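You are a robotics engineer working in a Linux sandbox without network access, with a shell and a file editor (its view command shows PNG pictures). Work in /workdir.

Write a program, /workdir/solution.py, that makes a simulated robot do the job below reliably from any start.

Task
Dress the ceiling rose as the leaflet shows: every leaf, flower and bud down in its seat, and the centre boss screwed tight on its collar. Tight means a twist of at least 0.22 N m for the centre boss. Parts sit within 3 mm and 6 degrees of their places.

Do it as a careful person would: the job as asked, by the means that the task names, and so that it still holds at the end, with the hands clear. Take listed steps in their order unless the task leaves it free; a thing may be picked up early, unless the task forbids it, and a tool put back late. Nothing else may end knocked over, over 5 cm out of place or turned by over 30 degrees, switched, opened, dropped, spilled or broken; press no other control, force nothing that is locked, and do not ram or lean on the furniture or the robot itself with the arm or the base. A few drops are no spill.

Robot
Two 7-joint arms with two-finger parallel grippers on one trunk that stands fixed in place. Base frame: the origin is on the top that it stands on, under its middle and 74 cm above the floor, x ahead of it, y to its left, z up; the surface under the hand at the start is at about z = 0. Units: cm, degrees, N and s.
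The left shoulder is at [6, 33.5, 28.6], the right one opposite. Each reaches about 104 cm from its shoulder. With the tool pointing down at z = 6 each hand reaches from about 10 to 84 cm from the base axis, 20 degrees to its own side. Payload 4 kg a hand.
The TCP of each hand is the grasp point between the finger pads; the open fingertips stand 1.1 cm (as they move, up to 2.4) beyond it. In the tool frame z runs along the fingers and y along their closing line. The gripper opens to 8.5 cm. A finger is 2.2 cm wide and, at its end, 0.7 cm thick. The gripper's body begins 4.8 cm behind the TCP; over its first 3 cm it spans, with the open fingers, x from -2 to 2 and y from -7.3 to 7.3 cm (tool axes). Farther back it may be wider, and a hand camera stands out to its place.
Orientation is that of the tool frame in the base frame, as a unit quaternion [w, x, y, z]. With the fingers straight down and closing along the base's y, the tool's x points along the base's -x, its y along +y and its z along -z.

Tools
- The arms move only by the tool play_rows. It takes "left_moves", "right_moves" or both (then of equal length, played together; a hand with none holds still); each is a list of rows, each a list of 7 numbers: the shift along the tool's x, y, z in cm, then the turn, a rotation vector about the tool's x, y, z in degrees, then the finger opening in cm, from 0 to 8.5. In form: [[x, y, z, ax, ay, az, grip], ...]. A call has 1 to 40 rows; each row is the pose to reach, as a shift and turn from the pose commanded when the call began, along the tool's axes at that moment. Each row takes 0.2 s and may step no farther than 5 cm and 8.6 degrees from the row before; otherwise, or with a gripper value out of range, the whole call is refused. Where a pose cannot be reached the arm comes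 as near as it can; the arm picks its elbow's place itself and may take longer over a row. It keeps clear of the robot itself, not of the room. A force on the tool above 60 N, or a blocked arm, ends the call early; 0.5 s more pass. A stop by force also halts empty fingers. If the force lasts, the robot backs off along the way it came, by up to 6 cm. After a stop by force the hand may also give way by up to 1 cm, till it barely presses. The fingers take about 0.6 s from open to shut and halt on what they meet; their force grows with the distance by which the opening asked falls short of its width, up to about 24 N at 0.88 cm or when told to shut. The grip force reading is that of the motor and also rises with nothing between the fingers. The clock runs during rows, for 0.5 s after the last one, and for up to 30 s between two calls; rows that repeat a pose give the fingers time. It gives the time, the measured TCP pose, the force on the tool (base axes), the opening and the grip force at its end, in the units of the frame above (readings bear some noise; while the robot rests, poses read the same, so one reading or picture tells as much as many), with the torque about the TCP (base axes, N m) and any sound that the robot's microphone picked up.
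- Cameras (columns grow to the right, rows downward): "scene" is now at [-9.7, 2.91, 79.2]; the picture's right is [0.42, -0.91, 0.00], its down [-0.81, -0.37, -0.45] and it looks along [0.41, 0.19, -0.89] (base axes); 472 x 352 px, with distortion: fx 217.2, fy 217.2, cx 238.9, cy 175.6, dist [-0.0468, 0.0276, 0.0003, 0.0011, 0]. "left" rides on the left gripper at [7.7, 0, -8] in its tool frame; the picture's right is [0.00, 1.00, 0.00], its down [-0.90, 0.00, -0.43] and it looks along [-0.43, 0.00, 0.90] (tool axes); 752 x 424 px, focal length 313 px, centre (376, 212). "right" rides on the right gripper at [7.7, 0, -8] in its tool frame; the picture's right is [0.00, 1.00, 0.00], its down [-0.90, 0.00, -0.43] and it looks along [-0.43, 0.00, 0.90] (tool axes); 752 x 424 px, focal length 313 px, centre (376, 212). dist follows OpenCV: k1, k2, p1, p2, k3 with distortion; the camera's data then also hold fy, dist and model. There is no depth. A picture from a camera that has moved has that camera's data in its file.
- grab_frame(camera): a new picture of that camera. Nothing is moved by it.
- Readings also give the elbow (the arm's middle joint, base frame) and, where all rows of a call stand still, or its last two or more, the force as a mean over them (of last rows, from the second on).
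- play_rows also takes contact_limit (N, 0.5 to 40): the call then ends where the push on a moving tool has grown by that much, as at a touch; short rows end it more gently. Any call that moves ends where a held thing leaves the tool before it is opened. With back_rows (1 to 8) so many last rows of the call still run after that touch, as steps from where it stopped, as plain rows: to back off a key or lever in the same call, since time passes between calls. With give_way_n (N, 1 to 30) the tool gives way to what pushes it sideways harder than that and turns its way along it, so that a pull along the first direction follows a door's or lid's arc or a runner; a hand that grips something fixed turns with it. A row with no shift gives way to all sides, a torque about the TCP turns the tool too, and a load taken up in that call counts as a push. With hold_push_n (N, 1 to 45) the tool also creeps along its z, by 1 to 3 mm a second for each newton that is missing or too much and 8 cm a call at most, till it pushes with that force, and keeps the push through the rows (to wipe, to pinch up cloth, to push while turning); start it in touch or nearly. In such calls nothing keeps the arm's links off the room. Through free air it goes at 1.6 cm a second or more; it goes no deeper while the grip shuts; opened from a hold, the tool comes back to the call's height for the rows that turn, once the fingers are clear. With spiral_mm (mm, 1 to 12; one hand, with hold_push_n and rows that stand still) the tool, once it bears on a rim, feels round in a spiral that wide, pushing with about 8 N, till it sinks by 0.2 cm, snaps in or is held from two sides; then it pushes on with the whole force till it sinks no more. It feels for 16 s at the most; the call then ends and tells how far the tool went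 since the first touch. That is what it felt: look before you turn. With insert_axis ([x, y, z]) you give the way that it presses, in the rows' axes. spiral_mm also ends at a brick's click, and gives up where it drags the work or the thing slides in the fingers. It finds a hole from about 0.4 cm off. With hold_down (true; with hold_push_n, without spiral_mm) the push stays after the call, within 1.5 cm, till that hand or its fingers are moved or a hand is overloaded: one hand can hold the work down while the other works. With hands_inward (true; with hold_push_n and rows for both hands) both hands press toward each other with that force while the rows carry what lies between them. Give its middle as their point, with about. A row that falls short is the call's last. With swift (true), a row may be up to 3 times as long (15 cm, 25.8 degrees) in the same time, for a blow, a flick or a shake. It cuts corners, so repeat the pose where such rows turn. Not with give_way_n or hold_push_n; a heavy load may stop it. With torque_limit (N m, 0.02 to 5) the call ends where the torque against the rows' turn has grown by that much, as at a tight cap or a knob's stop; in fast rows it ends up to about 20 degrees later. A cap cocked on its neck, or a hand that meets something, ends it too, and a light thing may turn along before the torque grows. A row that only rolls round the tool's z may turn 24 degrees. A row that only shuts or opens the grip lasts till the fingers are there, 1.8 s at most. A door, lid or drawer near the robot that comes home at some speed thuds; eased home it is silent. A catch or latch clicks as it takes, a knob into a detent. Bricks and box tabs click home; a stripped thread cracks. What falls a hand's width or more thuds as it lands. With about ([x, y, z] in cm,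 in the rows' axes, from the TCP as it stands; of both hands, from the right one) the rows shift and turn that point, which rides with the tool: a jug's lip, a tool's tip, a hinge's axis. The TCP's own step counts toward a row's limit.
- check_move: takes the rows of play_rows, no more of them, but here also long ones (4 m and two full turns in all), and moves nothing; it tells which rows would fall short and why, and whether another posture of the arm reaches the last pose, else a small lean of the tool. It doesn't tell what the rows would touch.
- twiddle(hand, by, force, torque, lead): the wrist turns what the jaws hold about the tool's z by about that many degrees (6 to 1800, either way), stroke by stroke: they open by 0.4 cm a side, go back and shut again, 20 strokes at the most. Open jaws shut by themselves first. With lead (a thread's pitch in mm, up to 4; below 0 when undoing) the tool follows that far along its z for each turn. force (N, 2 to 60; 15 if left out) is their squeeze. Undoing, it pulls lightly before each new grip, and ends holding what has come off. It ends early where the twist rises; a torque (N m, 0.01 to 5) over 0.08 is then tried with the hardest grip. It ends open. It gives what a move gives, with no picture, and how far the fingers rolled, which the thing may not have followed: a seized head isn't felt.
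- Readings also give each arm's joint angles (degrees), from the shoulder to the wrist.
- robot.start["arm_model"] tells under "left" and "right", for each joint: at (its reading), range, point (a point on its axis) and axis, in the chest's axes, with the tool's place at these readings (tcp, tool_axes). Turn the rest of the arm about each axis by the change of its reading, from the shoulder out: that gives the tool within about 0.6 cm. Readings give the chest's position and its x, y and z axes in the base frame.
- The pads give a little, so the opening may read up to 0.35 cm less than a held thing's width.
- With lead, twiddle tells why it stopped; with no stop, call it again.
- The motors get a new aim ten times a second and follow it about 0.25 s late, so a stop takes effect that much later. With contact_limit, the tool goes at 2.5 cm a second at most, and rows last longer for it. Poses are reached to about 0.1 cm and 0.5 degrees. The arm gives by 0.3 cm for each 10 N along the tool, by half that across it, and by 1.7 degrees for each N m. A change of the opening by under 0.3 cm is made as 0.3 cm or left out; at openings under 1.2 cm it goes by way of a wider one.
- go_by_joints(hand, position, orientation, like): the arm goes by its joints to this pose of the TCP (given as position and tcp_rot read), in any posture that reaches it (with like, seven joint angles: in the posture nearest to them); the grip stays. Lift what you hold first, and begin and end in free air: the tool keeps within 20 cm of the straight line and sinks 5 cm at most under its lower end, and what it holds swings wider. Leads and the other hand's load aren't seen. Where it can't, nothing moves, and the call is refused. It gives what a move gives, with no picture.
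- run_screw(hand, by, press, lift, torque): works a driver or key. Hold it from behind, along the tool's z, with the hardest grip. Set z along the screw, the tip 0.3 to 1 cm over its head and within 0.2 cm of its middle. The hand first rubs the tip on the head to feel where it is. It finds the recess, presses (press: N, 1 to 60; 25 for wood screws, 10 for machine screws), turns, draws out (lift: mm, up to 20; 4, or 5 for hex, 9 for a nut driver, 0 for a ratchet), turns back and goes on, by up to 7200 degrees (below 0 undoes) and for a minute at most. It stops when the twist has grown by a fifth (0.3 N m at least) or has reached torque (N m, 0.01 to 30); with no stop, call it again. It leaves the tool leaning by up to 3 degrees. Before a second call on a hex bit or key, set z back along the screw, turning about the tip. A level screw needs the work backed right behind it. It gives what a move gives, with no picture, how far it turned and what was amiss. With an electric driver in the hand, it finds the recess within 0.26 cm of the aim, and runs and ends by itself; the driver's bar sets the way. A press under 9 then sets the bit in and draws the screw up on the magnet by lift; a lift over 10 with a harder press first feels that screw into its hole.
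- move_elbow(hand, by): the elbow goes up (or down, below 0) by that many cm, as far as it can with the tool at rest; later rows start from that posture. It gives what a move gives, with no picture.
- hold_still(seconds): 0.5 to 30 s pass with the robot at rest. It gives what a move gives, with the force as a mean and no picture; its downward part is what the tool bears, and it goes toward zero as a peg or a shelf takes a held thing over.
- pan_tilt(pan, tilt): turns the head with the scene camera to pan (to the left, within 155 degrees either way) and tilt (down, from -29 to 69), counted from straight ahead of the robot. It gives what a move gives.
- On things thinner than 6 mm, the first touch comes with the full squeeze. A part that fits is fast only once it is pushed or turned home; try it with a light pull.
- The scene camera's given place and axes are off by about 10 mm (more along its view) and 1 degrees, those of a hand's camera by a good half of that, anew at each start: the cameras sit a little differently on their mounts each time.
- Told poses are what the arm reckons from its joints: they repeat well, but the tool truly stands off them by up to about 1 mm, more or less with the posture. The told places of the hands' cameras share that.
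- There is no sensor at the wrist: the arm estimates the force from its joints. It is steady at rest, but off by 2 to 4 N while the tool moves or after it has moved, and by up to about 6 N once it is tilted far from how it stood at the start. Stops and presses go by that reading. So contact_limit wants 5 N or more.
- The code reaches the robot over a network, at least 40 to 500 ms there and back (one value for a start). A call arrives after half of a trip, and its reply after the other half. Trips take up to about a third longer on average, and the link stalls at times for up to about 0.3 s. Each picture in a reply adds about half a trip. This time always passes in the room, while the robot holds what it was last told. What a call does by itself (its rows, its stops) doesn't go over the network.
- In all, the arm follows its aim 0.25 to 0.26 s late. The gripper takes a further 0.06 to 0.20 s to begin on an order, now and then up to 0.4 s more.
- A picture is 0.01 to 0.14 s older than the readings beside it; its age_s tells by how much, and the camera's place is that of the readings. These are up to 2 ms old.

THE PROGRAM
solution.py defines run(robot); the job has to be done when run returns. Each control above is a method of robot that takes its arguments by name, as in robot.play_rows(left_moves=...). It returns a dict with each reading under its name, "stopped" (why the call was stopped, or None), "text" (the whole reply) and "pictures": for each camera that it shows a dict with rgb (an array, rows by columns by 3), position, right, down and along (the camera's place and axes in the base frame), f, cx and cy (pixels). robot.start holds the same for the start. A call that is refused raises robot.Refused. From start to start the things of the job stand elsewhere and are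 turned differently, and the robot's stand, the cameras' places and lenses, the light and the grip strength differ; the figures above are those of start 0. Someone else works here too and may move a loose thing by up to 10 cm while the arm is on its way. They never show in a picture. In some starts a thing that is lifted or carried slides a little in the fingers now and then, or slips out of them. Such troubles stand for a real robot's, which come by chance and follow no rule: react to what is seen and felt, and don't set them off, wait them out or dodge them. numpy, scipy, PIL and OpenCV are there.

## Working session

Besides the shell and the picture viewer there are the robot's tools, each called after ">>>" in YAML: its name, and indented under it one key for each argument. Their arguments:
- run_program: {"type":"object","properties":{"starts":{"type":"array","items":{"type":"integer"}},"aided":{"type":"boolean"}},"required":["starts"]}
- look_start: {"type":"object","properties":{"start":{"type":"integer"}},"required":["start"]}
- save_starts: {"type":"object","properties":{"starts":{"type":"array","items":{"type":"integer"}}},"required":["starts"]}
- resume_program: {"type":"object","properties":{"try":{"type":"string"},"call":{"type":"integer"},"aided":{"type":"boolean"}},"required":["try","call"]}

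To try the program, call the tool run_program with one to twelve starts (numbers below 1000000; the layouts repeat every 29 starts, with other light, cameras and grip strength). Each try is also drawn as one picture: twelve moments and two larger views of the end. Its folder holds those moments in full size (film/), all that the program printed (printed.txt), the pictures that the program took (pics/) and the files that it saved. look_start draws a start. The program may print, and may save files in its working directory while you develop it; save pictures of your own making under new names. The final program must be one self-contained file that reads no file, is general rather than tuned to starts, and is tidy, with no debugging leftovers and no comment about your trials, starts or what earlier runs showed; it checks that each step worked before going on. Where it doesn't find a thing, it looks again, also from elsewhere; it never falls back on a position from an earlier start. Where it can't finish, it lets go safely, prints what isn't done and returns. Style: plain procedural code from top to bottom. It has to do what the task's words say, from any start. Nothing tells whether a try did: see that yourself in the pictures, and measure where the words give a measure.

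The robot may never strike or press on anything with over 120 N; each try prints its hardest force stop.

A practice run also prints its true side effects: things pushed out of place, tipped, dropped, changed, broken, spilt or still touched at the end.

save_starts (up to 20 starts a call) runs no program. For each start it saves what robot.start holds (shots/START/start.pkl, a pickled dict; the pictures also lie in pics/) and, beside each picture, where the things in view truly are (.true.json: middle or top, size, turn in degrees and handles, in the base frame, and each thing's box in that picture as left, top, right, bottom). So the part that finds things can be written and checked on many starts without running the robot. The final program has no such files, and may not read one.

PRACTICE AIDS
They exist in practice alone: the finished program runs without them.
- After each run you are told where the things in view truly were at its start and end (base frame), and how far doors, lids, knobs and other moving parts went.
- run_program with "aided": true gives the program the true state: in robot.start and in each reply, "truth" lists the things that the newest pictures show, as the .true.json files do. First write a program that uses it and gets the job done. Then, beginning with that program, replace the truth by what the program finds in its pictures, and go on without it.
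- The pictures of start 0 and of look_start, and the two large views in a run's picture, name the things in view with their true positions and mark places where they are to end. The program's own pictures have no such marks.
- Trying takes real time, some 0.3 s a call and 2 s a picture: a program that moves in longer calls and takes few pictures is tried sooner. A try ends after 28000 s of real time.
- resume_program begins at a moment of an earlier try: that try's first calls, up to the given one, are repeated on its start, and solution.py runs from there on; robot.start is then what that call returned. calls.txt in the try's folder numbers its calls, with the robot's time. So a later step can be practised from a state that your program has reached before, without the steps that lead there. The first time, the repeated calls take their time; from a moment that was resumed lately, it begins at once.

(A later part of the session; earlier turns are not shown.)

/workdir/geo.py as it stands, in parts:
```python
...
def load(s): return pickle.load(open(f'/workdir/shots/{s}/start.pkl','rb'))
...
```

```bash
cd /workdir; ls -R runs/004_start7 | head -80; cut -c1-400 runs/004_start7/printed.txt | head -70; cat runs/004_start7/calls.txt | cut -c1-200
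```

```text
runs/004_start7:
boss0.pkl
boss1.pkl
boss2.pkl
boss3.pkl
calls.txt
collar0.pkl
collar1.pkl
film
film.png
leaflet0.pkl
leaflet1.pkl
leaflet2.pkl
leaflet3.pkl
pics
printed.txt
rose0.pkl
rose1.pkl
rose2.pkl
solution.py

runs/004_start7/film:
00_0s.png
01_7s.png
02_7s.png
03_13s.png
04_13s.png
05_20s.png
06_20s.png
07_25s.png
08_25s.png
09_31s.png
10_31s.png
11_31s.png

runs/004_start7/pics:
000_left.json
000_left.png
000_right.json
000_right.png
000_scene.json
000_scene.png
002_left.json
002_left.png
004_left.json
004_left.png
006_left.json
006_left.png
009_left.json
009_left.png
011_left.json
011_left.png
015_left.json
015_left.png
017_left.json
017_left.png
021_left.json
021_left.png
023_left.json
023_left.png
025_left.json
025_left.png
029_left.json
029_left.png
031_left.json
031_left.png
033_left.json
033_left.png
036_left.json
036_left.png
[{'name': 'plaster leaf', 'centre': [5.2, 15.0, 1.0], 'size': [7.6, 4.0, 2.0], 'yaw': -130.0, 'tilt': 0, 'foot_top_z': [0.0, 2.0]}, {'name': 'plaster flower', 'centre': [31.2, -33.2, 1.0], 'size': [3.4, 3.4, 2.0], 'yaw': 25.0, 'tilt': 0, 'foot_top_z': [0.0, 2.0]}, {'name': 'plaster bud', 'centre': [24.1, -38.0, 1.3], 'size': [1.8, 1.8, 2.6], 'yaw': -42.0, 'tilt': 0, 'foot_top_z': [0.0, 2.6]}, {'na
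t: 2.1
left_position: [40.0, 20.06, 29.98]
left_tcp_rot: [0.001, 0.002, 1.0, -0.001]
left_ft_force: [2.4, -1.4, 0.8]
left_ft_torque: [0.23, 0.35, -0.08]
left_width: 8.51
left_grasp_force: 0.0
left_joint angles: [1.5, 9.8, -22.6, 97.9, 3.9, 72.9, 155.2]
left_elbow: [13.0, 33.4, 70.09]
right_position: [46.92, -45.46, 29.33]
right_tcp_rot: [0.001, 0.0, 1.0, 0.0]
right_ft_force: [-0.3, -0.1, -0.3]
right_ft_torque: [-0.01, -0.12, -0.07]
right_width: 8.51
right_grasp_force: 0.1
right_joint angles: [20.6, 22.3, 54.6, 89.8, -18.6, 77.3, -144.0]
right_elbow: [21.7, -28.0, 67.3]
left joints allow a turn about the tool's z of: [20.0, -340.0]
chest position: [0.02, 0.02, 28.57]
chest axes: [[1.0, 0.0001, 0.0], [-0.0001, 1.0, 0.0], [0.0, 0.0, 1.0]]
head pan, tilt: [-9.4, 66.1]
dict_keys(['stopped', 'text', 't', 'left_position', 'left_tcp_rot', 'left_ft_force', 'left_ft_torque', 'left_width', 'left_grasp_force', 'left_joint angles', 'left_elbow', 'right_position', 'right_tcp_rot', 'right_ft_force', 'right_ft_torque', 'right_width', 'right_grasp_force', 'right_joint angles', 'right_elbow', "left joints allow a turn about the tool's z of", 'chest position', 'chest axes', '
taken dict_keys(['stopped', 'text', 'taken', 'truth', 'pictures'])
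t: 3.8
left_position: [39.94, 24.99, 12.04]
left_tcp_rot: [0.0, 0.0, 1.0, 0.0]
left_ft_force: [1.7, 0.2, 0.3]
left_ft_torque: [-0.06, 0.22, -0.03]
left_width: 8.51
left_grasp_force: 0.0
left_joint angles: [0.1, 22.8, -16.9, 119.8, 10.4, 38.7, 156.2]
left_elbow: [22.11, 33.5, 67.39]
right_position: [46.91, -45.47, 29.34]
right_tcp_rot: [0.002, 0.0, 1.0, 0.0]
right_ft_force: [-0.4, -0.1, -0.3]
right_ft_torque: [-0.01, -0.14, -0.07]
right_width: 8.51
right_grasp_force: 0.0
right_joint angles: [20.6, 22.3, 54.6, 89.9, -18.6, 77.3, -144.0]
right_elbow: [21.7, -28.0, 67.3]
left joints allow a turn about the tool's z of: [80.0, -360.0]
chest position: [0.02, 0.02, 28.57]
chest axes: [[1.0, 0.0, 0.0], [0.0, 1.0, 0.0], [0.0, 0.0, 1.0]]
head pan, tilt: [-9.4, 66.1]
t: 4.8
left_position: [40.04, 25.03, 5.9]
left_tcp_rot: [-0.002, 0.0, 1.0, 0.001]
left_ft_force: [1.9, -0.8, 2.3]
left_ft_torque: [0.04, 0.3, -0.08]
left_width: 8.51
left_grasp_force: 0.1
left_joint angles: [2.9, 31.1, -13.6, 123.1, 15.3, 27.6, 151.7]
left_elbow: [27.6, 32.41, 64.71]
right_position: [46.91, -45.47, 29.34]
right_tcp_rot: [0.002, 0.0, 1.0, 0.0]
right_ft_force: [-0.4, -0.2, -0.3]
right_ft_torque: [-0.01, -0.13, -0.07]
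right_width: 8.51
right_grasp_force: 0.0
right_joint angles: [20.6, 22.3, 54.6, 89.9, -18.6, 77.3, -144.0]
right_elbow: [21.7, -28.0, 67.3]
left joints allow a turn about the tool's z of: [80.0, -360.0]
chest position: [0.02, 0.02, 28.57]
chest axes: [[1.0, 0.0, 0.0], [0.0, 1.0, 0.0], [0.0, 0.0, 1.0]]
head pan, tilt: [-9.4, 66.1]
t: 7.1
left_position: [40.02, 24.94, 6.02]
left_tcp_rot: [0.001, -0.501, 0.865, 0.0]
left_ft_force: [2.5, -1.5, 1.4]
1 2.1 s play_rows
2 2.2 s grab_frame
3 3.8 s play_rows
4 3.8 s grab_frame
5 4.8 s play_rows
6 4.9 s grab_frame
7 7.1 s play_rows
8 7.2 s grab_frame
9 10.9 s play_rows
10 11.0 s grab_frame
11 13.2 s play_rows
12 15.1 s play_rows
13 15.2 s grab_frame
14 16.0 s play_rows
15 16.0 s grab_frame
16 17.1 s play_rows
17 19.9 s play_rows
18 19.9 s grab_frame
19 21.3 s play_rows
20 21.3 s grab_frame
21 22.1 s play_rows
22 22.2 s grab_frame
23 23.6 s play_rows
24 25.2 s play_rows
25 25.3 s grab_frame
26 27.1 s play_rows
27 27.1 s grab_frame
28 29.1 s play_rows
29 29.1 s grab_frame
30 30.9 s play_rows
31 30.9 s grab_frame
32 31.1 s check_move
```

View /workdir/runs/004_start7/film.png

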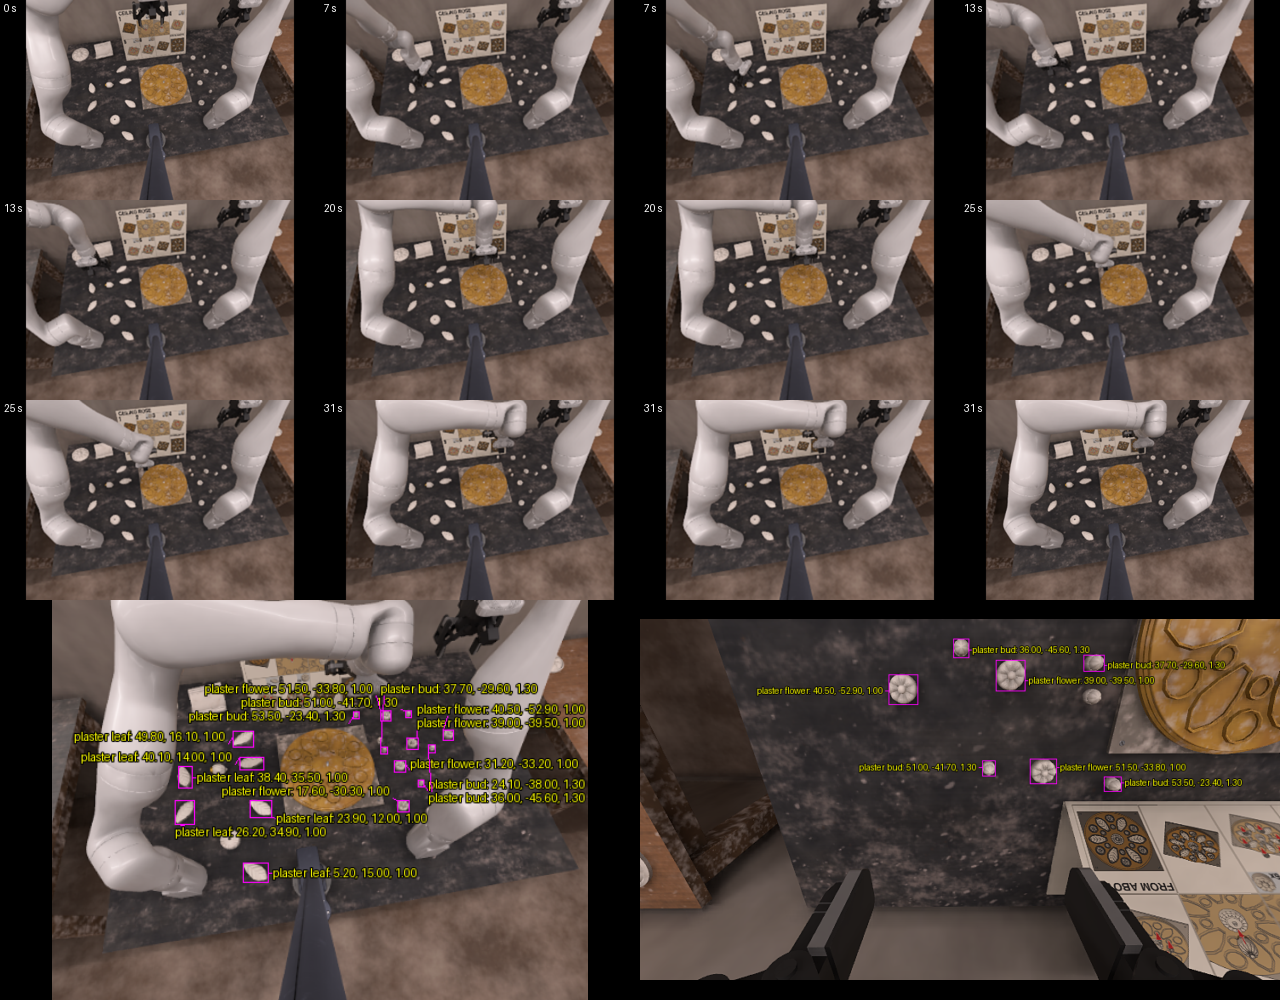

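```bash
cd /workdir; cat > mont.py <<'E'
import sys,pickle,cv2,numpy as np
def mont(files,out,cols=2,flip=True,scale=1.0):
    ims=[]
    for f in files:
        if f.endswith('.pkl'): im=pickle.load(open(f,'rb'))['pic']['rgb'][:,:,::-1]
        else: im=cv2.imread(f)
        if flip and im.shape[1]==752: im=im[::-1,::-1]
        im=cv2.resize(np.ascontiguousarray(im),(int(752*scale),int(424*scale)),interpolation=cv2.INTER_CUBIC)
        cv2.putText(im,f.split('/')[-1],(5,20),0,0.6,(0,255,0),2)
        ims.append(im)
    while len(ims)%cols: ims.append(ims[0]*0)
    cv2.imwrite(out,np.vstack([np.hstack(ims[i:i+cols]) for i in range(0,len(ims),cols)]))
if __name__=='__main__':
    mont(sys.argv[4:],sys.argv[1],int(sys.argv[2]),scale=float(sys.argv[3]))
E
R=runs/004_start7; python3 mont.py v/a.png 2 1.3 $R/boss?.pkl $R/collar?.pkl;  python3 mont.py v/b.png 2 1.3 $R/leaflet?.pkl $R/rose[01].pkl; grep -E "left_pos|left_joint|STOP|short|allow" $R/printed.txt | cut -c1-500
```

```text
left_position: [40.0, 20.06, 29.98]
left_joint angles: [1.5, 9.8, -22.6, 97.9, 3.9, 72.9, 155.2]
left joints allow a turn about the tool's z of: [20.0, -340.0]
dict_keys(['stopped', 'text', 't', 'left_position', 'left_tcp_rot', 'left_ft_force', 'left_ft_torque', 'left_width', 'left_grasp_force', 'left_joint angles', 'left_elbow', 'right_position', 'right_tcp_rot', 'right_ft_force', 'right_ft_torque', 'right_width', 'right_grasp_force', 'right_joint angles', 'right_elbow', "left joints allow a turn about the tool's z of", 'chest position', 'chest axes', 'head pan, tilt', 'truth', 'pictures']) dict_keys([])
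left_position: [39.94, 24.99, 12.04]
left_joint angles: [0.1, 22.8, -16.9, 119.8, 10.4, 38.7, 156.2]
left joints allow a turn about the tool's z of: [80.0, -360.0]
left_position: [40.04, 25.03, 5.9]
left_joint angles: [2.9, 31.1, -13.6, 123.1, 15.3, 27.6, 151.7]
left joints allow a turn about the tool's z of: [80.0, -360.0]
left_position: [40.02, 24.94, 6.02]
left_joint angles: [15.4, 29.7, 2.9, 123.8, -3.0, 26.5, 109.6]
left joints allow a turn about the tool's z of: [140.0, -350.0]
left_position: [40.0, 24.97, 6.01]
left_joint angles: [-22.8, 41.9, -51.6, 122.5, 52.1, 41.1, 175.8]
left joints allow a turn about the tool's z of: [20.0, -360.0]
left_position: [19.93, 20.08, 12.08]
left_joint angles: [-12.8, 13.3, -63.1, 144.3, 23.1, 31.7, 110.4]
left joints allow a turn about the tool's z of: [150.0, -310.0]
left_position: [19.86, 20.08, 11.65]
left_joint angles: [-10.8, 14.2, -61.4, 144.9, 24.7, 30.8, 108.6]
left hand out of reach, approached as far as the arm can: row 1 (row 1: joint 4 at its end (1 is at the shoulder); short by 2.8 cm and 0.0 degrees)
left joints allow a turn about the tool's z of: [140.0, -300.0]
left_position: [47.96, -0.05, 15.97]
left_joint angles: [45.4, 31.3, -14.9, 113.0, 78.0, 41.2, 58.6]
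left joints allow a turn about the tool's z of: [110.0, -360.0]
left_position: [47.86, -17.95, 15.83]
left_joint angles: [56.1, 47.5, -19.2, 79.8, 65.2, 57.8, 73.5]
left joints allow a turn about the tool's z of: [100.0, -330.0]
left_position: [48.08, 0.07, 26.07]
left_joint angles: [39.4, 21.5, -21.8, 105.5, 60.6, 48.6, 81.8]
left joints allow a turn about the tool's z of: [100.0, -350.0]
left_position: [48.1, -18.05, 25.97]
left_joint angles: [54.7, 41.1, -22.4, 72.2, 58.8, 66.6, 85.7]
left joints allow a turn about the tool's z of: [90.0, -330.0]
{'stopped': None, 'text': 'left hand would fall short: row 2, 3 (row 2: joint 4 at its end (1 is at the shoulder); short by 12.4 cm and 5.0 degrees; no clear posture reaches the last pose from here; it does with the tool turned by [-15.0, 0.0, 0.0] degrees about the base axes)', 'left hand would fall short': 'row 2, 3 (row 2: joint 4 at its end (1 is at the shoulder); short by 12.4 cm and 5.0 degrees; no clear posture reaches the last pose from here; it does with the tool turned by [-15.0, 0.0, 
```

View /workdir/v/a.png

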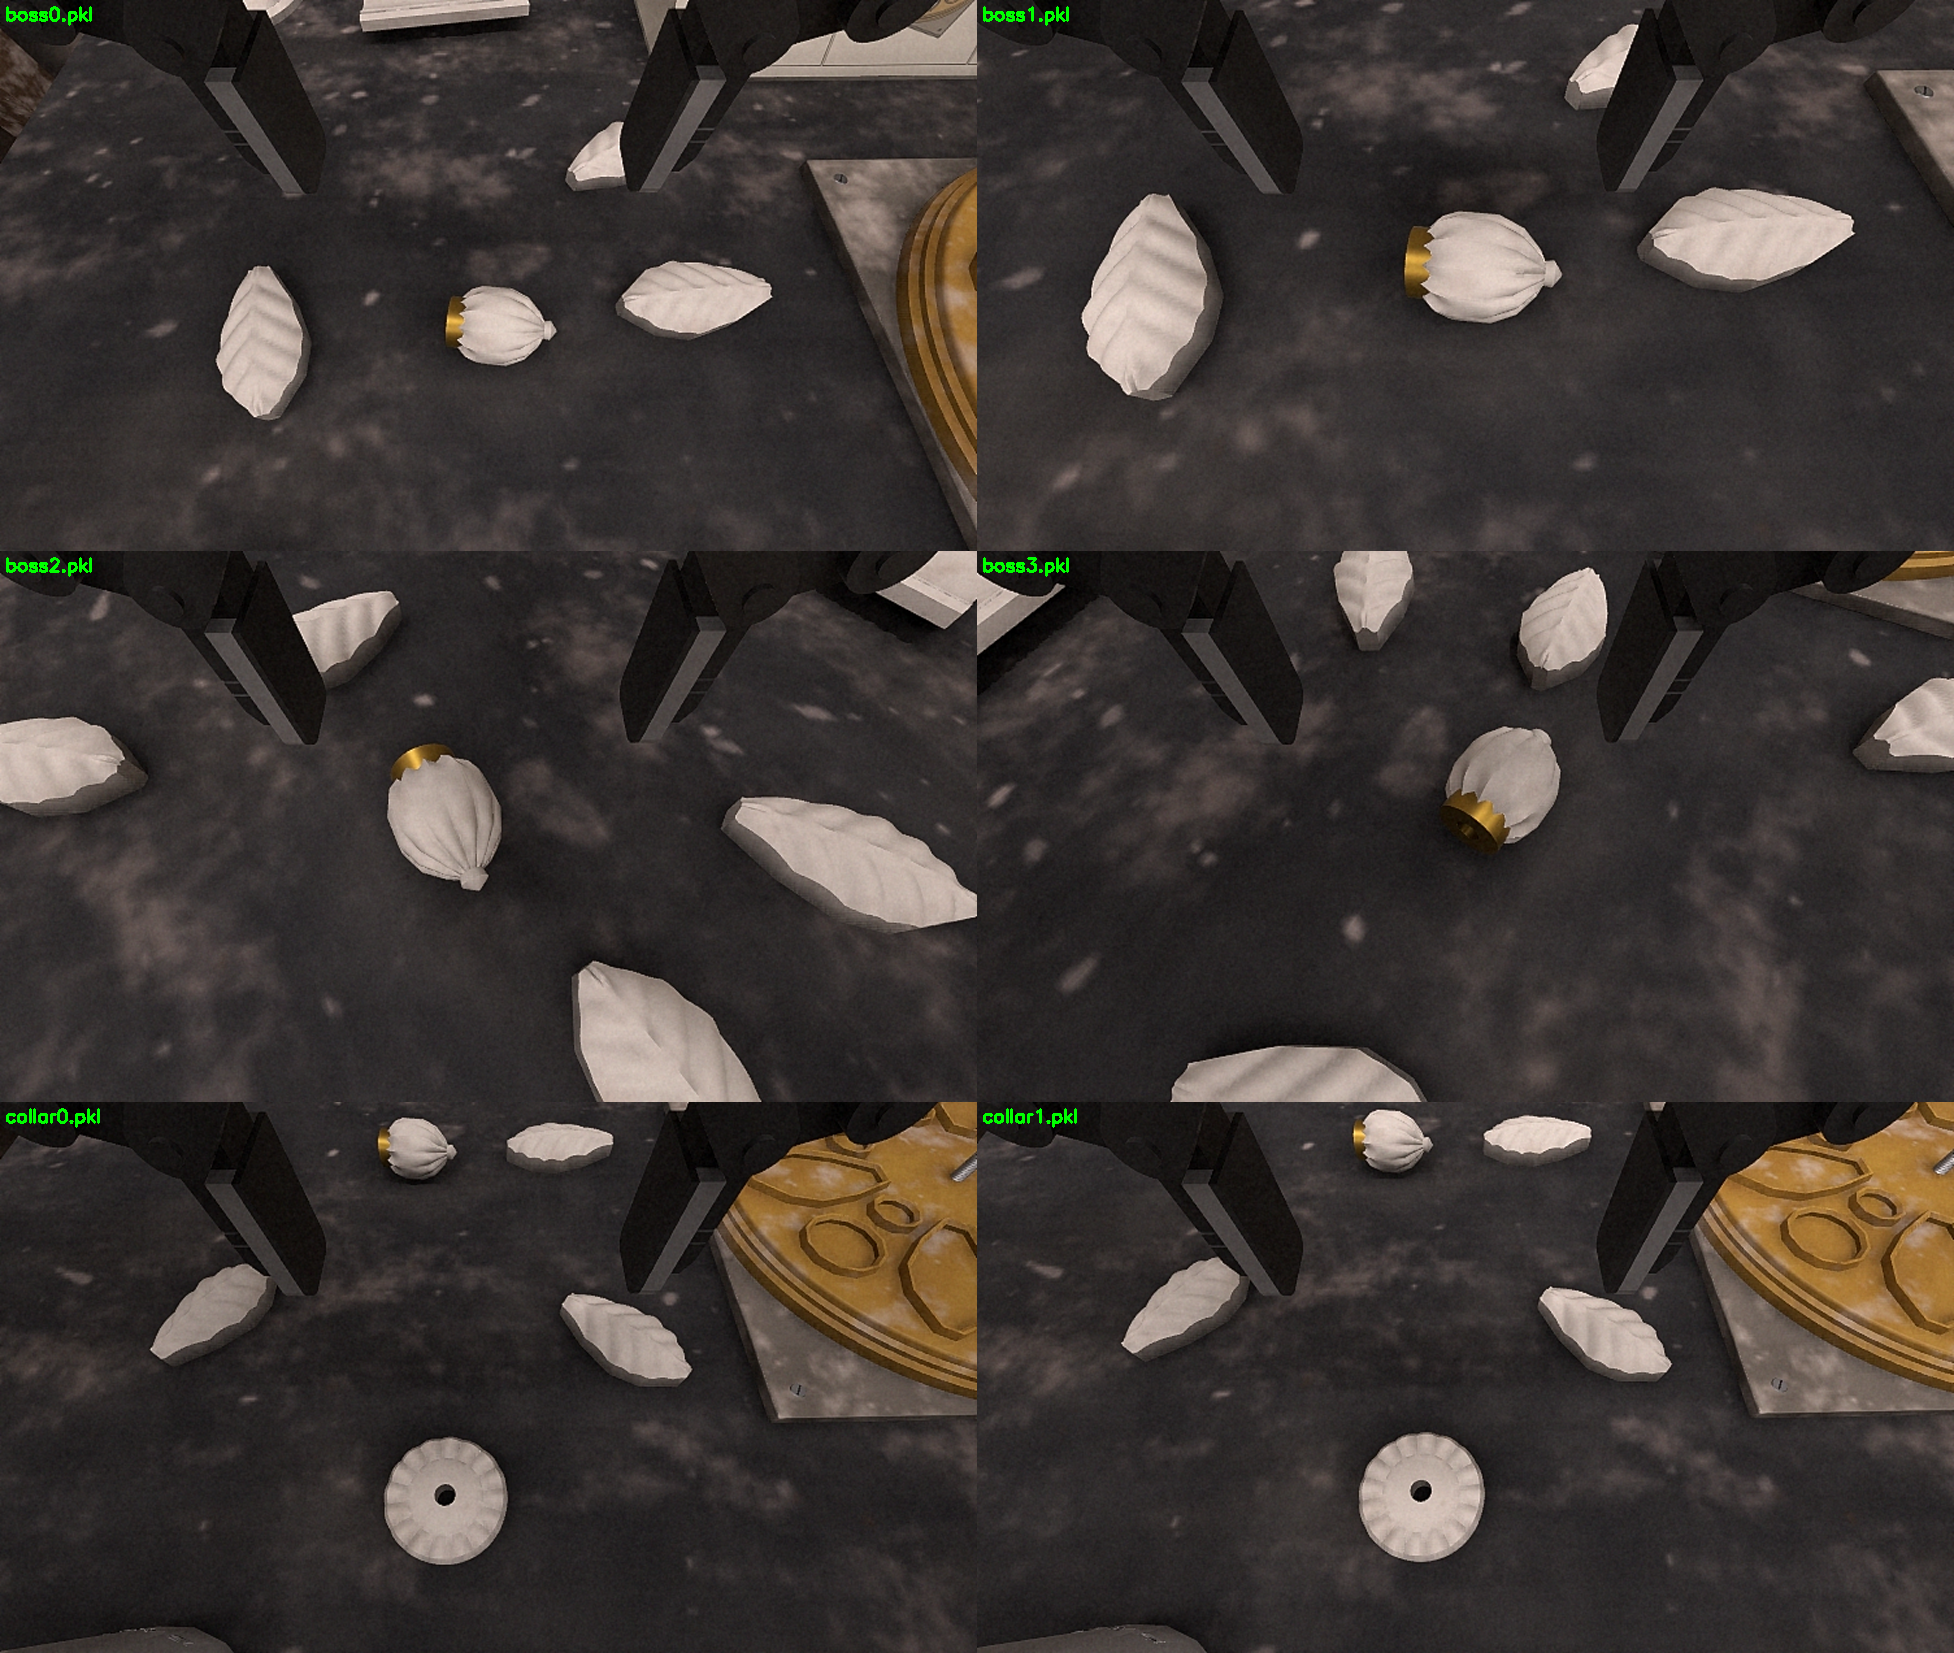

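View /workdir/v/b.png

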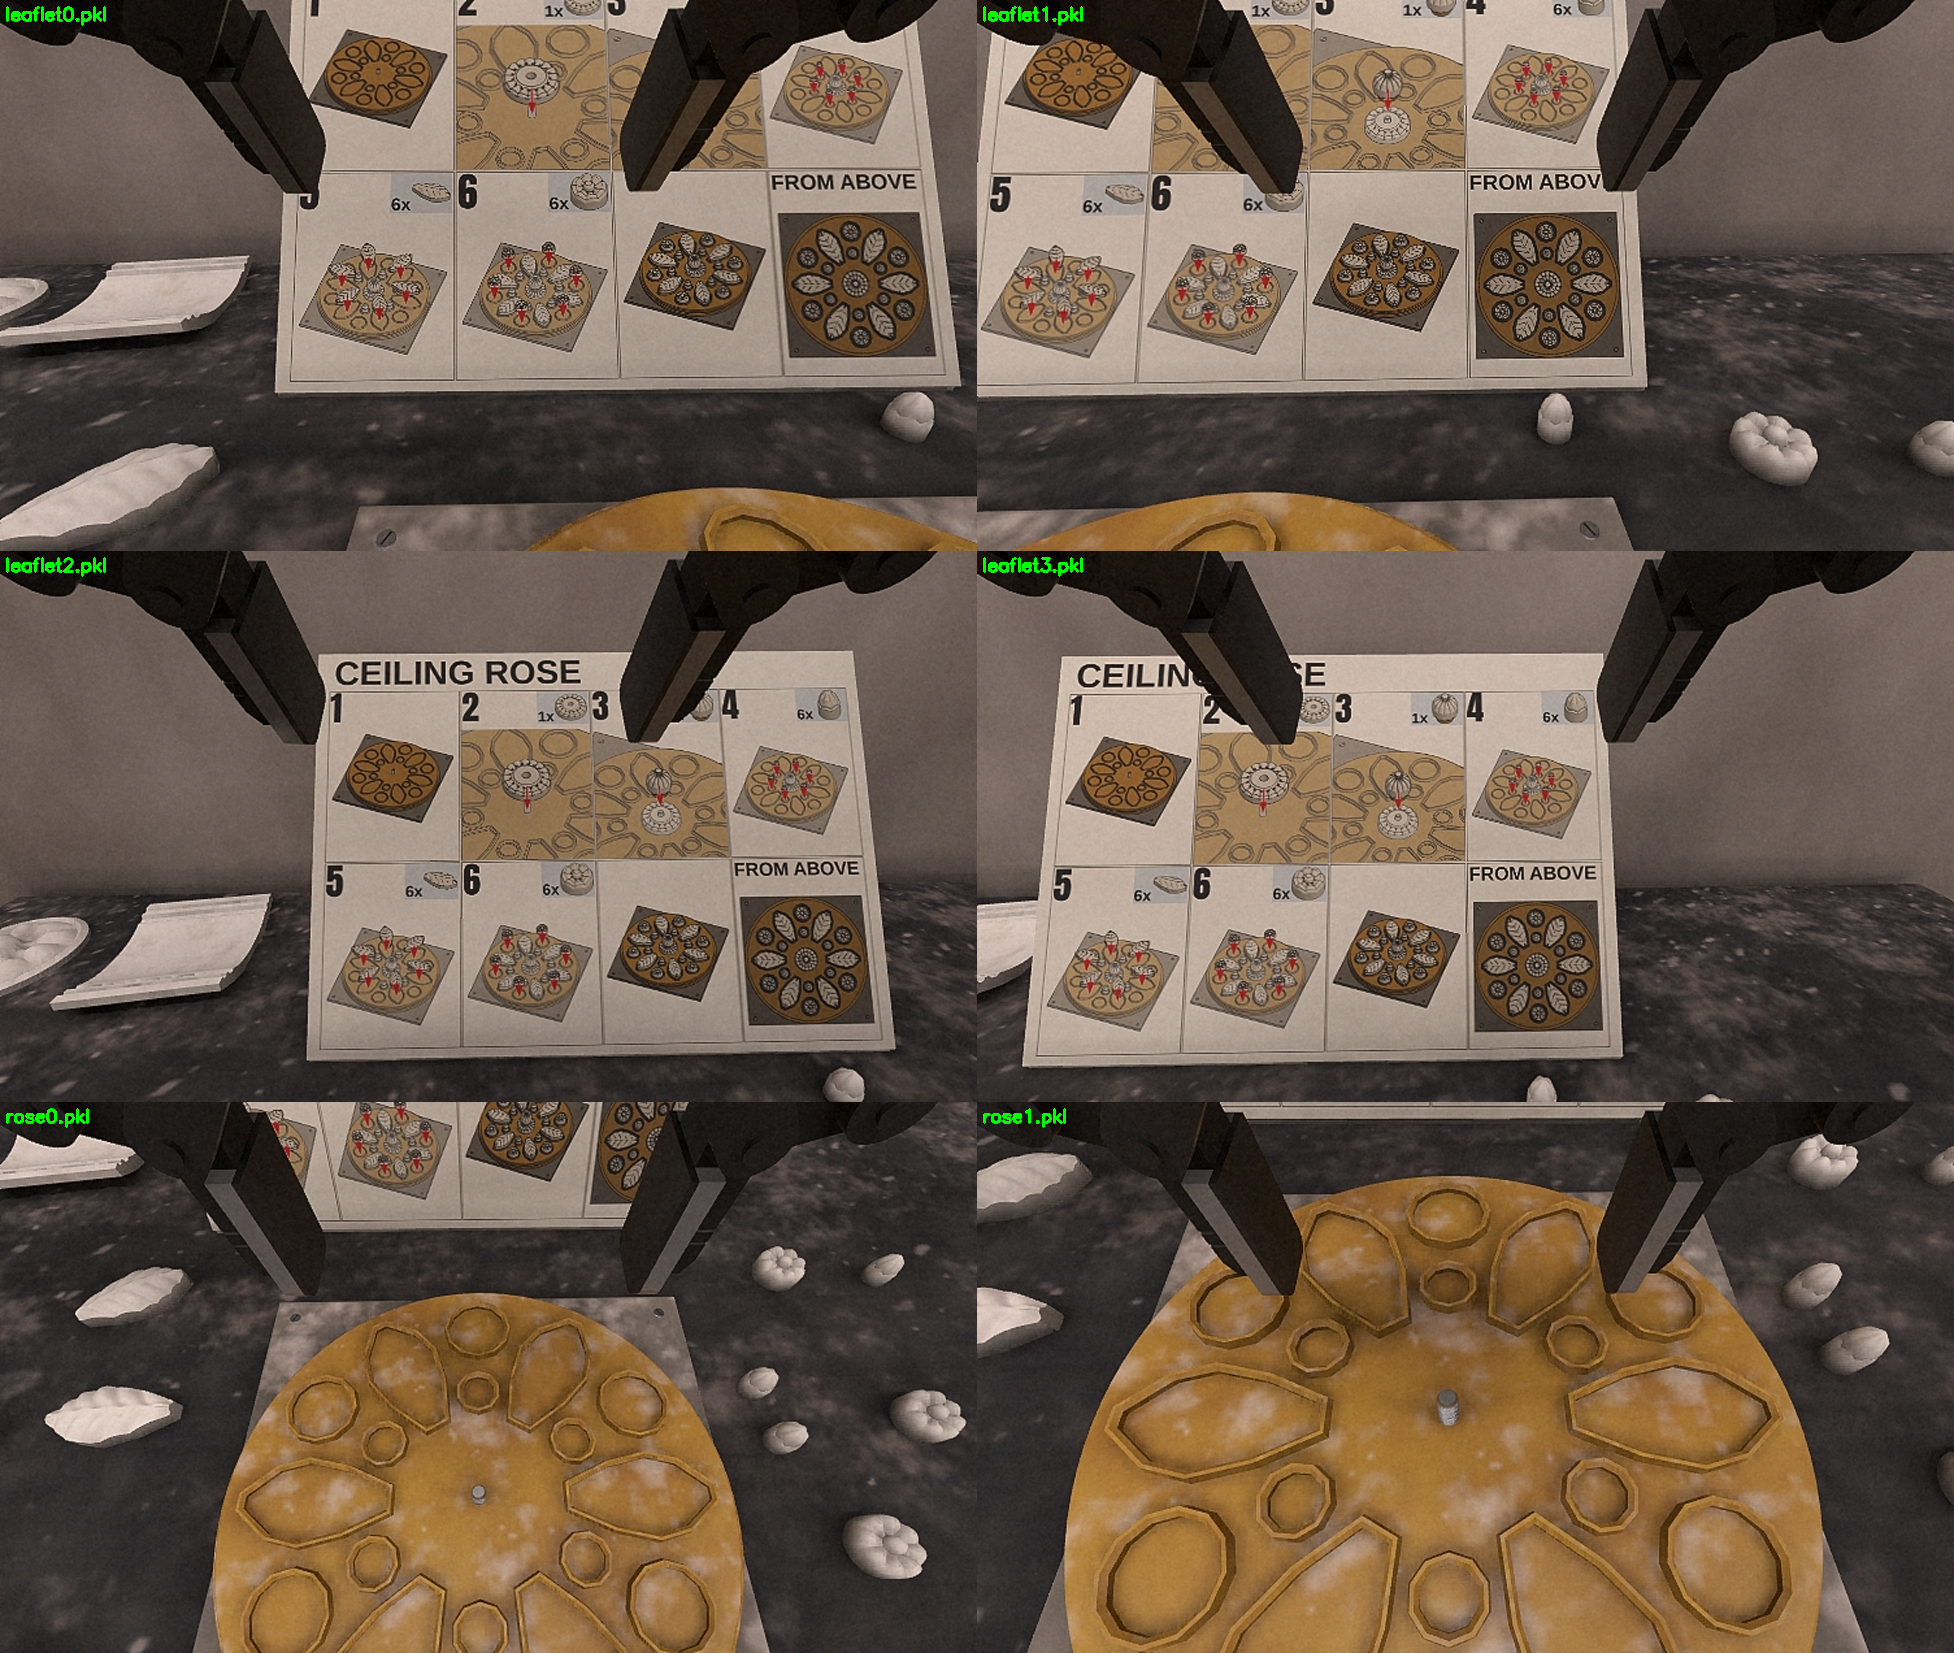

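```bash
cd /workdir; cat > lib1.py <<'E'
import numpy as np, cv2, pickle
from scipy.spatial.transform import Rotation as Rot
def rot_of(q): return Rot.from_quat([q[1],q[2],q[3],q[0]]).as_matrix()
def quat_of(R):
    q=Rot.from_matrix(R).as_quat(); return [float(q[3]),float(q[0]),float(q[1]),float(q[2])]
def rv(axis,deg): 
    a=np.asarray(axis,float); return Rot.from_rotvec(a/np.linalg.norm(a)*np.radians(deg)).as_matrix()
DOWN=np.diag([-1.,1,-1])
def down(yaw,pitch=0): return rv([0,0,1],yaw)@rv([0,1,0],-pitch)@DOWN
BASE={'left':np.array([6,33.]),'right':np.array([6,-33.])}
class S: pass
st=S()
def init(robot):
    st.robot=robot; st.last=robot.start; st.grip={h:min(8.5,robot.start[h+'_width']) for h in ('left','right')}; st.n=0
    st.cmd={h:pose(h) for h in BASE}
def pose(h): return np.array(st.last[h+'_position'],float), rot_of(st.last[h+'_tcp_rot'])
def note(r):
    if 'left_position' in r: st.last=r
    return r
def wrap(a): return (a+180)%360-180
def split(R):
    z=R[:,2]; ax=np.cross([0,0,-1],z); s=np.linalg.norm(ax)
    t=ax/s*np.arctan2(s,-z[2]) if s>1e-9 else np.zeros(3)
    F=Rot.from_rotvec(-t).as_matrix()@R
    return np.degrees(np.arctan2(-F[1,0],-F[0,0])),t
def join(yaw,t): return Rot.from_rotvec(t).as_matrix()@down(yaw)
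def az(h,p,R):
    w=p-31*R[:,2]; return np.degrees(np.arctan2(w[1]-BASE[h][1],w[0]-BASE[h][0]))
def path(h,p,R,step=4.0,short=False):
    p0,R0=st.cmd[h]; p=np.asarray(p,float)
    y0,t0=split(R0); y1,t1=split(R)
    j7=st.last[h+'_joint angles'][6]
    s0=wrap(180+az(h,p0,R0)-y0); s0+=360*round((j7-s0)/360)
    s1=wrap(180+az(h,p,R)-y1)
    dy=wrap(az(h,p,R)-az(h,p0,R0))-(s1-s0)
    if short or (abs(wrap(dy))<20): dy=wrap(dy)
    n=max(1,int(np.ceil(max(np.linalg.norm(p-p0)/step,(abs(dy)+np.degrees(np.linalg.norm(t1-t0)))/8))))
    return [(p0+(p-p0)*k/n,join(y0+dy*k/n,t0+(t1-t0)*k/n)) for k in range(1,n+1)]
def rows_of(h,poses,grip):
    p0,R0=st.cmd[h]
    return [list(map(float,np.r_[R0.T@(p-p0),np.degrees(Rot.from_matrix(R0.T@R).as_rotvec()),grip])) for p,R in poses]
def play(h,poses,**kw):
    while poses:
        part,poses=poses[:20],poses[20:]
        r=note(st.robot.play_rows(**{h+'_moves':rows_of(h,part,st.grip[h])},**kw))
        st.cmd[h]=part[-1]
        bad=[k for k in r if 'reach' in k]
        if r['stopped'] or bad:
            print('STOPPED',r['stopped'],[r[k] for k in bad]); st.cmd[h]=pose(h); break
    return r
def move(h,p,R,grip=None,step=4.0,settle=0,short=False,**kw):
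    if grip is not None: st.grip[h]=grip
    ps=path(h,p,R,step,short); ps+=[ps[-1]]*settle
    return play(h,ps,**kw)
def err(h):
    p,R=pose(h); pc,Rc=st.cmd[h]
    return np.round(p-pc,2),np.round(np.degrees(Rot.from_matrix(R@Rc.T).as_rotvec()),2)
def snap(h,name):
    r=st.robot.grab_frame(camera=h)
    pic=r['pictures'][h]
    pickle.dump({'pic':pic,'hand':h,'truth':r.get('truth'),'last':{k:v for k,v in st.last.items() if k not in('pictures',)}},open(f'{name}.pkl','wb'))
    return pic
def view(h,target,yaw,pitch,dist,name,off=12):
    R=down(yaw,pitch)
    a=np.radians(25.5-off); d=R@np.array([-np.sin(a),0,np.cos(a)])
    p=np.array(target,float)-d*dist-R@np.array([7.7,0,-8])
    r=move(h,p,R,settle=3)
    print(name,np.round(p,1),err(h),st.last[h+'_joint angles'])
    snap(h,name)
E
cat lib1.py > solution.py; cat >> solution.py <<'E'
def run(robot):
    init(robot)
    note(robot.pan_tilt(pan=0,tilt=-25)); robot.grab_frame(camera='scene')
    move('right',[30,-62,35],down(-60)); snap('right','r_away')
    h='left'
    move(h,[34,2,25],down(0))
    # precision of small steps
    for d in [(0,0,0),(0,0,0),(.1,0,0),(.2,0,0),(.25,0,0),(.25,.1,0),(.25,.2,0),(.25,.15,0),(0,0,-1),(0,0,-1.1),(0,0,-5),(0,0,-10),(0,0,-10)]:
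        move(h,np.array([34,2,25])+d,down(0)); print(d,err(h),st.last['left_ft_force'])
    c=[33.5,2,2]
    i=0
    for yaw,pitch,dist in [(0,0,32),(0,0,20),(0,25,20),(60,0,20),(60,-25,24),(120,0,20),(120,25,20),(180,0,20),(180,-20,24),(180,0,32),(240,0,20),(240,25,20),(280,0,24)]:
        view(h,c,yaw,pitch,dist,f'rose{i:02d}'); i+=1
    move(h,[35,20,22],down(180))
    for name,c in [('leaf',[35.4,24.1,1]),('boss',[49,29,1.5]),('collar',[39,46,1])]:
        i=0
        for yaw,pitch,dist in [(330 if name!='collar' else 340,35,15),(270,35,15),(270,0,15),(225,20,15),(180,0,15),(135,-10,15),(90,35,15),(90,0,15),(45,35,15)]:
            view(h,c,yaw,pitch,dist,f'{name}{i:02d}',off=17); i+=1
        move(h,st.cmd[h][0]+[0,0,8],down(45))
E
```

```text
(no output)
```

>>> run_program:
  starts: [11]
  aided: true

```text
start 11: the program ran to its end; ended at 168 s after 106 calls; force stops 0; side effects: none; picture: runs/005_start11/film.png
truly, at the start (base frame, cm): plaster leaf middle [10.2, 5.5, 1.0], turned -179.0 degrees; plaster flower middle [34.0, -24.7, 1.0], turned -86.0 degrees; plaster bud middle [22.7, -42.2, 1.3], turned -118.0 degrees; plaster leaf middle [29.1, 34.9, 1.0], turned -6.0 degrees; plaster flower middle [33.1, -34.8, 1.0], turned -62.0 degrees; plaster bud middle [24.9, -37.9, 1.3], turned -61.0 degrees; plaster flower middle [40.9, -20.7, 1.0], turned -159.0 degrees; plaster bud middle [45.1, -28.9, 1.3], turned -14.0 degrees; plaster leaf middle [35.4, 24.1, 1.0], turned -59.0 degrees; plaster flower middle [13.1, -25.6, 1.0], turned -146.0 degrees; plaster bud middle [44.9, -34.7, 1.3], turned -173.0 degrees; plaster leaf middle [50.1, 39.6, 1.0], turned -120.0 degrees; plaster flower middle [30.7, -18.3, 1.0], turned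 156.0 degrees; plaster bud middle [49.3, -21.7, 1.3], turned -106.0 degrees; plaster leaf middle [14.3, 21.7, 1.0], turned 23.0 degrees; plaster flower middle [10.5, -13.0, 1.0], turned -39.0 degrees
truly, at the end (base frame, cm): plaster leaf middle [10.2, 5.5, 1.0], turned -179.0 degrees; plaster flower middle [34.0, -24.7, 1.0], turned -86.0 degrees; plaster leaf middle [29.1, 34.9, 1.0], turned -6.0 degrees; plaster flower middle [33.1, -34.8, 1.0], turned -62.0 degrees; plaster bud middle [24.9, -37.9, 1.3], turned -61.0 degrees; plaster leaf middle [13.0, 44.0, 1.0], turned -64.0 degrees; plaster flower middle [40.9, -20.7, 1.0], turned -159.0 degrees; plaster bud middle [45.1, -28.9, 1.3], turned -14.0 degrees; plaster flower middle [13.1, -25.6, 1.0], turned -146.0 degrees; plaster bud middle [44.9, -34.7, 1.3], turned -173.0 degrees; plaster leaf middle [50.1, 39.6, 1.0], turned -120.0 degrees; plaster flower middle [30.7, -18.3, 1.0], turned 156.0 degrees; plaster bud middle [49.3, -21.7, 1.3], turned -106.0 degrees; plaster leaf middle [14.3, 21.7, 1.0], turned 23.0 degrees; plaster flower middle [10.5, -13.0, 1.0], turned -39.0 degrees; plaster bud middle [44.2, -45.5, 1.3], turned 172.0 degrees
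)) [3.6, 57.2, -74.5, 137.1, 78.0, 91.6, 2.5]
boss00 [49.5 28.7 10.2] (array([-0.02, -0.02,  0.05]), array([ 0.01, -0.19,  0.12])) [-36.2, 33.5, -35.9, 135.1, 13.0, -11.7, -153.5]
boss01 [49.  28.4 10.2] (array([ 0.06, -0.04,  0.06]), array([ 0.13, -0.15,  0.05])) [-55.5, 63.9, -70.3, 103.6, 31.0, 49.0, -108.7]
boss02 [49.  23.5  8.3] (array([ 0.  , -0.02,  0.09]), array([-0.16, -0.16,  0.16])) [-18.3, 44.6, -48.2, 104.4, 42.5, 50.7, -140.4]
boss03 [47.  27.   9.8] (array([0.  , 0.02, 0.07]), array([-0.01, -0.18, -0.08])) [-37.6, 60.3, -68.1, 95.0, 38.7, 69.7, -82.9]
boss04 [43.5 29.   8.3] (array([0.05, 0.  , 0.07]), array([-0.23, -0.  ,  0.11])) [-38.1, 54.4, -72.9, 115.8, 61.5, 61.9, -65.0]
boss05 [44.3 33.7  7.3] (array([0.04, 0.  , 0.07]), array([-0.03, -0.17,  0.02])) [-54.4, 63.4, -82.1, 122.0, 74.0, 60.4, -18.8]
boss06 [49.  29.6 10.2] (array([0.05, 0.01, 0.07]), array([ 0.05, -0.23,  0.18])) [-9.0, 62.2, -65.0, 97.5, 70.9, 98.4, 12.6]
boss07 [49.  34.5  8.3] (array([0.05, 0.03, 0.08]), array([ 0.  ,  0.16, -0.08])) [-44.3, 67.2, -83.1, 105.6, 69.4, 77.8, 32.5]
boss08 [49.4 29.4 10.2] (array([0.05, 0.01, 0.06]), array([ 0.06, -0.36, -0.17])) [-16.5, 58.3, -71.5, 123.1, 91.6, 87.9, 32.9]
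collar00 [39.5 45.8  9.7] (array([0.01, 0.03, 0.02]), array([-0.2 , -0.07, -0.1 ])) [-86.6, 40.4, -53.3, 140.2, 5.5, -3.1, -120.0]
collar01 [39.  45.4  9.7] (array([0.03, 0.07, 0.03]), array([ 0.03, -0.31,  0.35])) [-80.5, 62.2, -67.1, 104.4, 26.1, 61.0, -83.4]
collar02 [39.  40.5  7.8] (array([0.03, 0.  , 0.02]), array([-0.32, -0.32,  0.08])) [-48.4, 36.5, -49.3, 123.6, 44.6, 39.4, -122.0]
collar03 [37.  44.   9.3] (array([-0.02,  0.  ,  0.01]), array([ 0.04, -0.3 , -0.11])) [-65.0, 55.6, -67.2, 107.2, 39.5, 69.2, -63.5]
collar04 [33.5 46.   7.8] (array([ 0.06, -0.03, -0.02]), array([-0.11, -0.11, -0.23])) [-73.8, 52.0, -76.6, 129.2, 64.8, 57.7, -43.1]
collar05 [34.3 50.7  6.8] (array([ 0.06,  0.01, -0.04]), array([-0.19,  0.02, -0.11])) [-89.0, 66.6, -85.3, 126.0, 70.7, 63.0, 12.6]
collar06 [39.  46.6  9.7] (array([ 0.02, -0.03,  0.02]), array([ 0.08, -0.15, -0.05])) [-36.1, 55.3, -67.9, 126.1, 77.8, 88.5, 10.9]
collar07 [39.  51.5  7.8] (array([ 0.04,  0.02, -0.01]), array([-0.16, -0.32, -0.16])) [-75.2, 65.9, -84.5, 116.1, 70.2, 74.7, 53.1]
STOPPED None ['row 11 (row 11: joint 4 at its end (1 is at the shoulder); short by 0.5 cm and 5.0 degrees)']
collar08 [39.4 46.4  9.7] (array([0., 0., 0.]), array([0., 0., 0.])) [-55.7, 63.0, -86.1, 144.8, 100.0, 87.8, 40.0]
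```

```bash
cd /workdir; cat runs/005_start11/printed.txt | sed 's/array//g' | head -42; R=runs/005_start11; python3 mont.py v/a.png 3 0.85 $R/rose??.pkl $R/leaf0[0-7].pkl
```

```text
STOPPED None ['row 8 (row 8: joint 6, 7 at its end (1 is at the shoulder); short by 0.7 cm and 6.0 degrees)']
(0, 0, 0) (([ 0.01, -0.02,  0.  ]), ([-0.23, -0.11,  0.11])) [0.3, 0.6, 0.7]
(0, 0, 0) (([ 0.  , -0.02,  0.  ]), ([-0.11, -0.11,  0.11])) [0.3, 0.6, 0.8]
(0.1, 0, 0) (([0.02, 0.  , 0.03]), ([-0.23, -0.11,  0.11])) [-0.8, 0.2, -0.2]
(0.2, 0, 0) (([ 0.  , -0.02,  0.01]), ([-0.23, -0.11,  0.11])) [-0.3, -0.4, 0.4]
(0.25, 0, 0) (([ 0.04, -0.05, -0.01]), ([-0.23, -0.11,  0.11])) [-0.8, -0.4, 0.9]
(0.25, 0.1, 0) (([ 0.06,  0.01, -0.03]), ([-0.11, -0.11,  0.11])) [-0.6, -0.1, 0.7]
(0.25, 0.2, 0) (([-0.03,  0.03, -0.01]), ([-0.23, -0.11,  0.11])) [-0.2, -0.7, 1.4]
(0.25, 0.15, 0) (([-0.03,  0.07,  0.  ]), ([-0.11, -0.11,  0.11])) [-0.3, -0.7, 1.3]
(0, 0, -1) (([-0.05,  0.02, -0.04]), ([-0.11, -0.11,  0.11])) [1.4, 0.2, 0.5]
(0, 0, -1.1) (([-0.02,  0.02, -0.03]), ([-0.11, -0.11,  0.11])) [0.8, 0.3, 1.0]
(0, 0, -5) (([ 0.03, -0.02, -0.06]), ([-0.11, -0.11,  0.11])) [-0.5, 1.7, 0.3]
(0, 0, -10) (([0.01, 0.02, 0.01]), ([-0.11, -0.11,  0.11])) [0.6, 0.6, 0.0]
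(0, 0, -10) (([0.01, 0.02, 0.01]), ([-0.23, -0.11,  0.11])) [0.7, 0.5, -0.1]
rose00 [33.7  2.  25.1] (([-0.04,  0.06, -0.02]), ([-0.23, -0.11,  0.11])) [20.9, 21.8, -37.6, 95.3, 14.2, 67.6, 118.0]
rose01 [36.5  2.  13.4] (([-0.01, -0.06,  0.01]), ([-0.23, -0.11,  0.11])) [24.1, 32.6, -31.2, 102.8, 21.3, 50.3, 114.9]
rose02 [31.4  2.  13.7] (([ 0.  ,  0.01, -0.05]), ([-0.2 , -0.07, -0.16])) [65.5, 21.9, -3.2, 124.0, 47.8, 33.7, 71.4]
rose03 [35.   4.6 13.4] (([0.02, 0.  , 0.  ]), ([-0.1 , -0.06,  0.  ])) [38.2, 26.0, -8.1, 108.8, 5.0, 45.4, 70.9]
rose04 [37.7  9.3 15. ] (([0.02, 0.  , 0.01]), ([-0.07, -0.11, -0.12])) [2.5, 28.6, -21.1, 110.1, -19.9, 48.4, 112.6]
rose05 [32.   4.6 13.4] (([-0.  ,  0.01,  0.03]), ([-0.27, -0.24, -0.1 ])) [51.5, 23.2, 5.6, 113.4, -3.3, 43.2, 16.2]
rose06 [34.5  0.2 13.7] (([0.  , 0.04, 0.04]), ([-0.04, -0.15, -0.24])) [56.1, 44.8, 8.6, 77.5, -1.1, 82.6, 11.9]
rose07 [30.5  2.  13.4] (([ 0.03,  0.07, -0.04]), ([-0.23,  0.23, -0.11])) [67.3, 25.3, 21.9, 111.7, -13.3, 45.5, -37.8]
rose08 [26.3  2.  15.7] (([-0.01,  0.05, -0.  ]), ([-0.13, -0.15,  0.09])) [106.6, 19.8, 43.4, 124.4, 9.0, 32.7, -73.4]
rose09 [33.3  2.  25.1] (([-0.03, -0.02,  0.  ]), ([-0.23, -0.11, -0.11])) [74.7, 18.7, 35.2, 97.6, -11.7, 67.1, -36.3]
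rose10 [32.  -0.6 13.4] (([ 0.03,  0.04, -0.02]), ([0.1 , 0.06, 0.  ])) [81.5, 32.3, 43.1, 106.5, -27.5, 52.2, -85.5]
rose11 [34.5  3.8 13.7] (([-0.02,  0.01, -0.01]), ([ 0.17, -0.2 ,  0.14])) [49.9, 29.4, 31.8, 114.1, -49.5, 56.8, -46.8]
rose12 [33.9 -0.1 17.3] (([0.01, 0.01, 0.03]), ([-0.15, -0.18, -0.18])) [85.1, 31.7, 52.8, 102.5, -28.8, 60.1, -121.5]
STOPPED None ['row 17 (row 17: joint 4, 7 at its end (1 is at the shoulder); short by 0.4 cm and 3.0 degrees)']
leaf00 [35.9 23.8  9.7] (([0., 0., 0.]), ([0., 0., 0.])) [-33.0, 13.7, -51.5, 144.8, 53.4, 5.7, -171.2]
leaf01 [35.4 23.5  9.7] (([-0.01,  0.  ,  0.01]), ([ 0.1 , -0.13,  0.13])) [-62.3, 60.8, -75.9, 131.0, 44.9, 33.5, -130.0]
leaf02 [35.4 18.6  7.8] (([ 0.03,  0.03, -0.02]), ([0.08, 0.08, 0.16])) [-10.6, 36.6, -51.2, 125.3, 46.6, 39.9, -163.5]
leaf03 [33.4 22.1  9.3] (([ 0.01,  0.05, -0.01]), ([-0.13, -0.09,  0.19])) [-39.9, 54.2, -73.4, 121.4, 41.3, 53.5, -101.4]
leaf04 [29.9 24.1  7.8] (([-0.01,  0.02, -0.07]), ([0.11, 0.23, 0.11])) [-29.7, 46.3, -75.7, 137.6, 64.3, 51.1, -92.9]
STOPPED None ['row 7 (row 7: joint 4 at its end (1 is at the shoulder); short by 0.7 cm and 7.0 degrees)']
leaf05 [30.7 28.8  6.8] (([0., 0., 0.]), ([0., 0., 0.])) [-46.6, 56.6, -85.9, 145.0, 79.6, 55.6, -57.8]
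leaf06 [35.4 24.7  9.7] (([0.  , 0.02, 0.06]), ([ 0.15, -0.13,  0.13])) [0.1, 60.8, -69.8, 114.7, 60.7, 95.7, -12.5]
leaf07 [35.4 29.6  7.8] (([ 0.03, -0.  ,  0.01]), ([ 0.08, -0.24, -0.16])) [-43.2, 65.4, -90.2, 130.8, 71.0, 74.5, 5.2]
leaf08 [35.8 24.5  9.7] (([ 0.01, -0.01,  0.02]), ([-0.26, -0.25, -0.11])) [3.6, 57.2, -74.5, 137.1, 78.0, 91.6, 2.5]
boss00 [49.5 28.7 10.2] (([-0.02, -0.02,  0.05]), ([ 0.01, -0.19,  0.12])) [-36.2, 33.5, -35.9, 135.1, 13.0, -11.7, -153.5]
boss01 [49.  28.4 10.2] (([ 0.06, -0.04,  0.06]), ([ 0.13, -0.15,  0.05])) [-55.5, 63.9, -70.3, 103.6, 31.0, 49.0, -108.7]
boss02 [49.  23.5  8.3] (([ 0.  , -0.02,  0.09]), ([-0.16, -0.16,  0.16])) [-18.3, 44.6, -48.2, 104.4, 42.5, 50.7, -140.4]
boss03 [47.  27.   9.8] (([0.  , 0.02, 0.07]), ([-0.01, -0.18, -0.08])) [-37.6, 60.3, -68.1, 95.0, 38.7, 69.7, -82.9]
```

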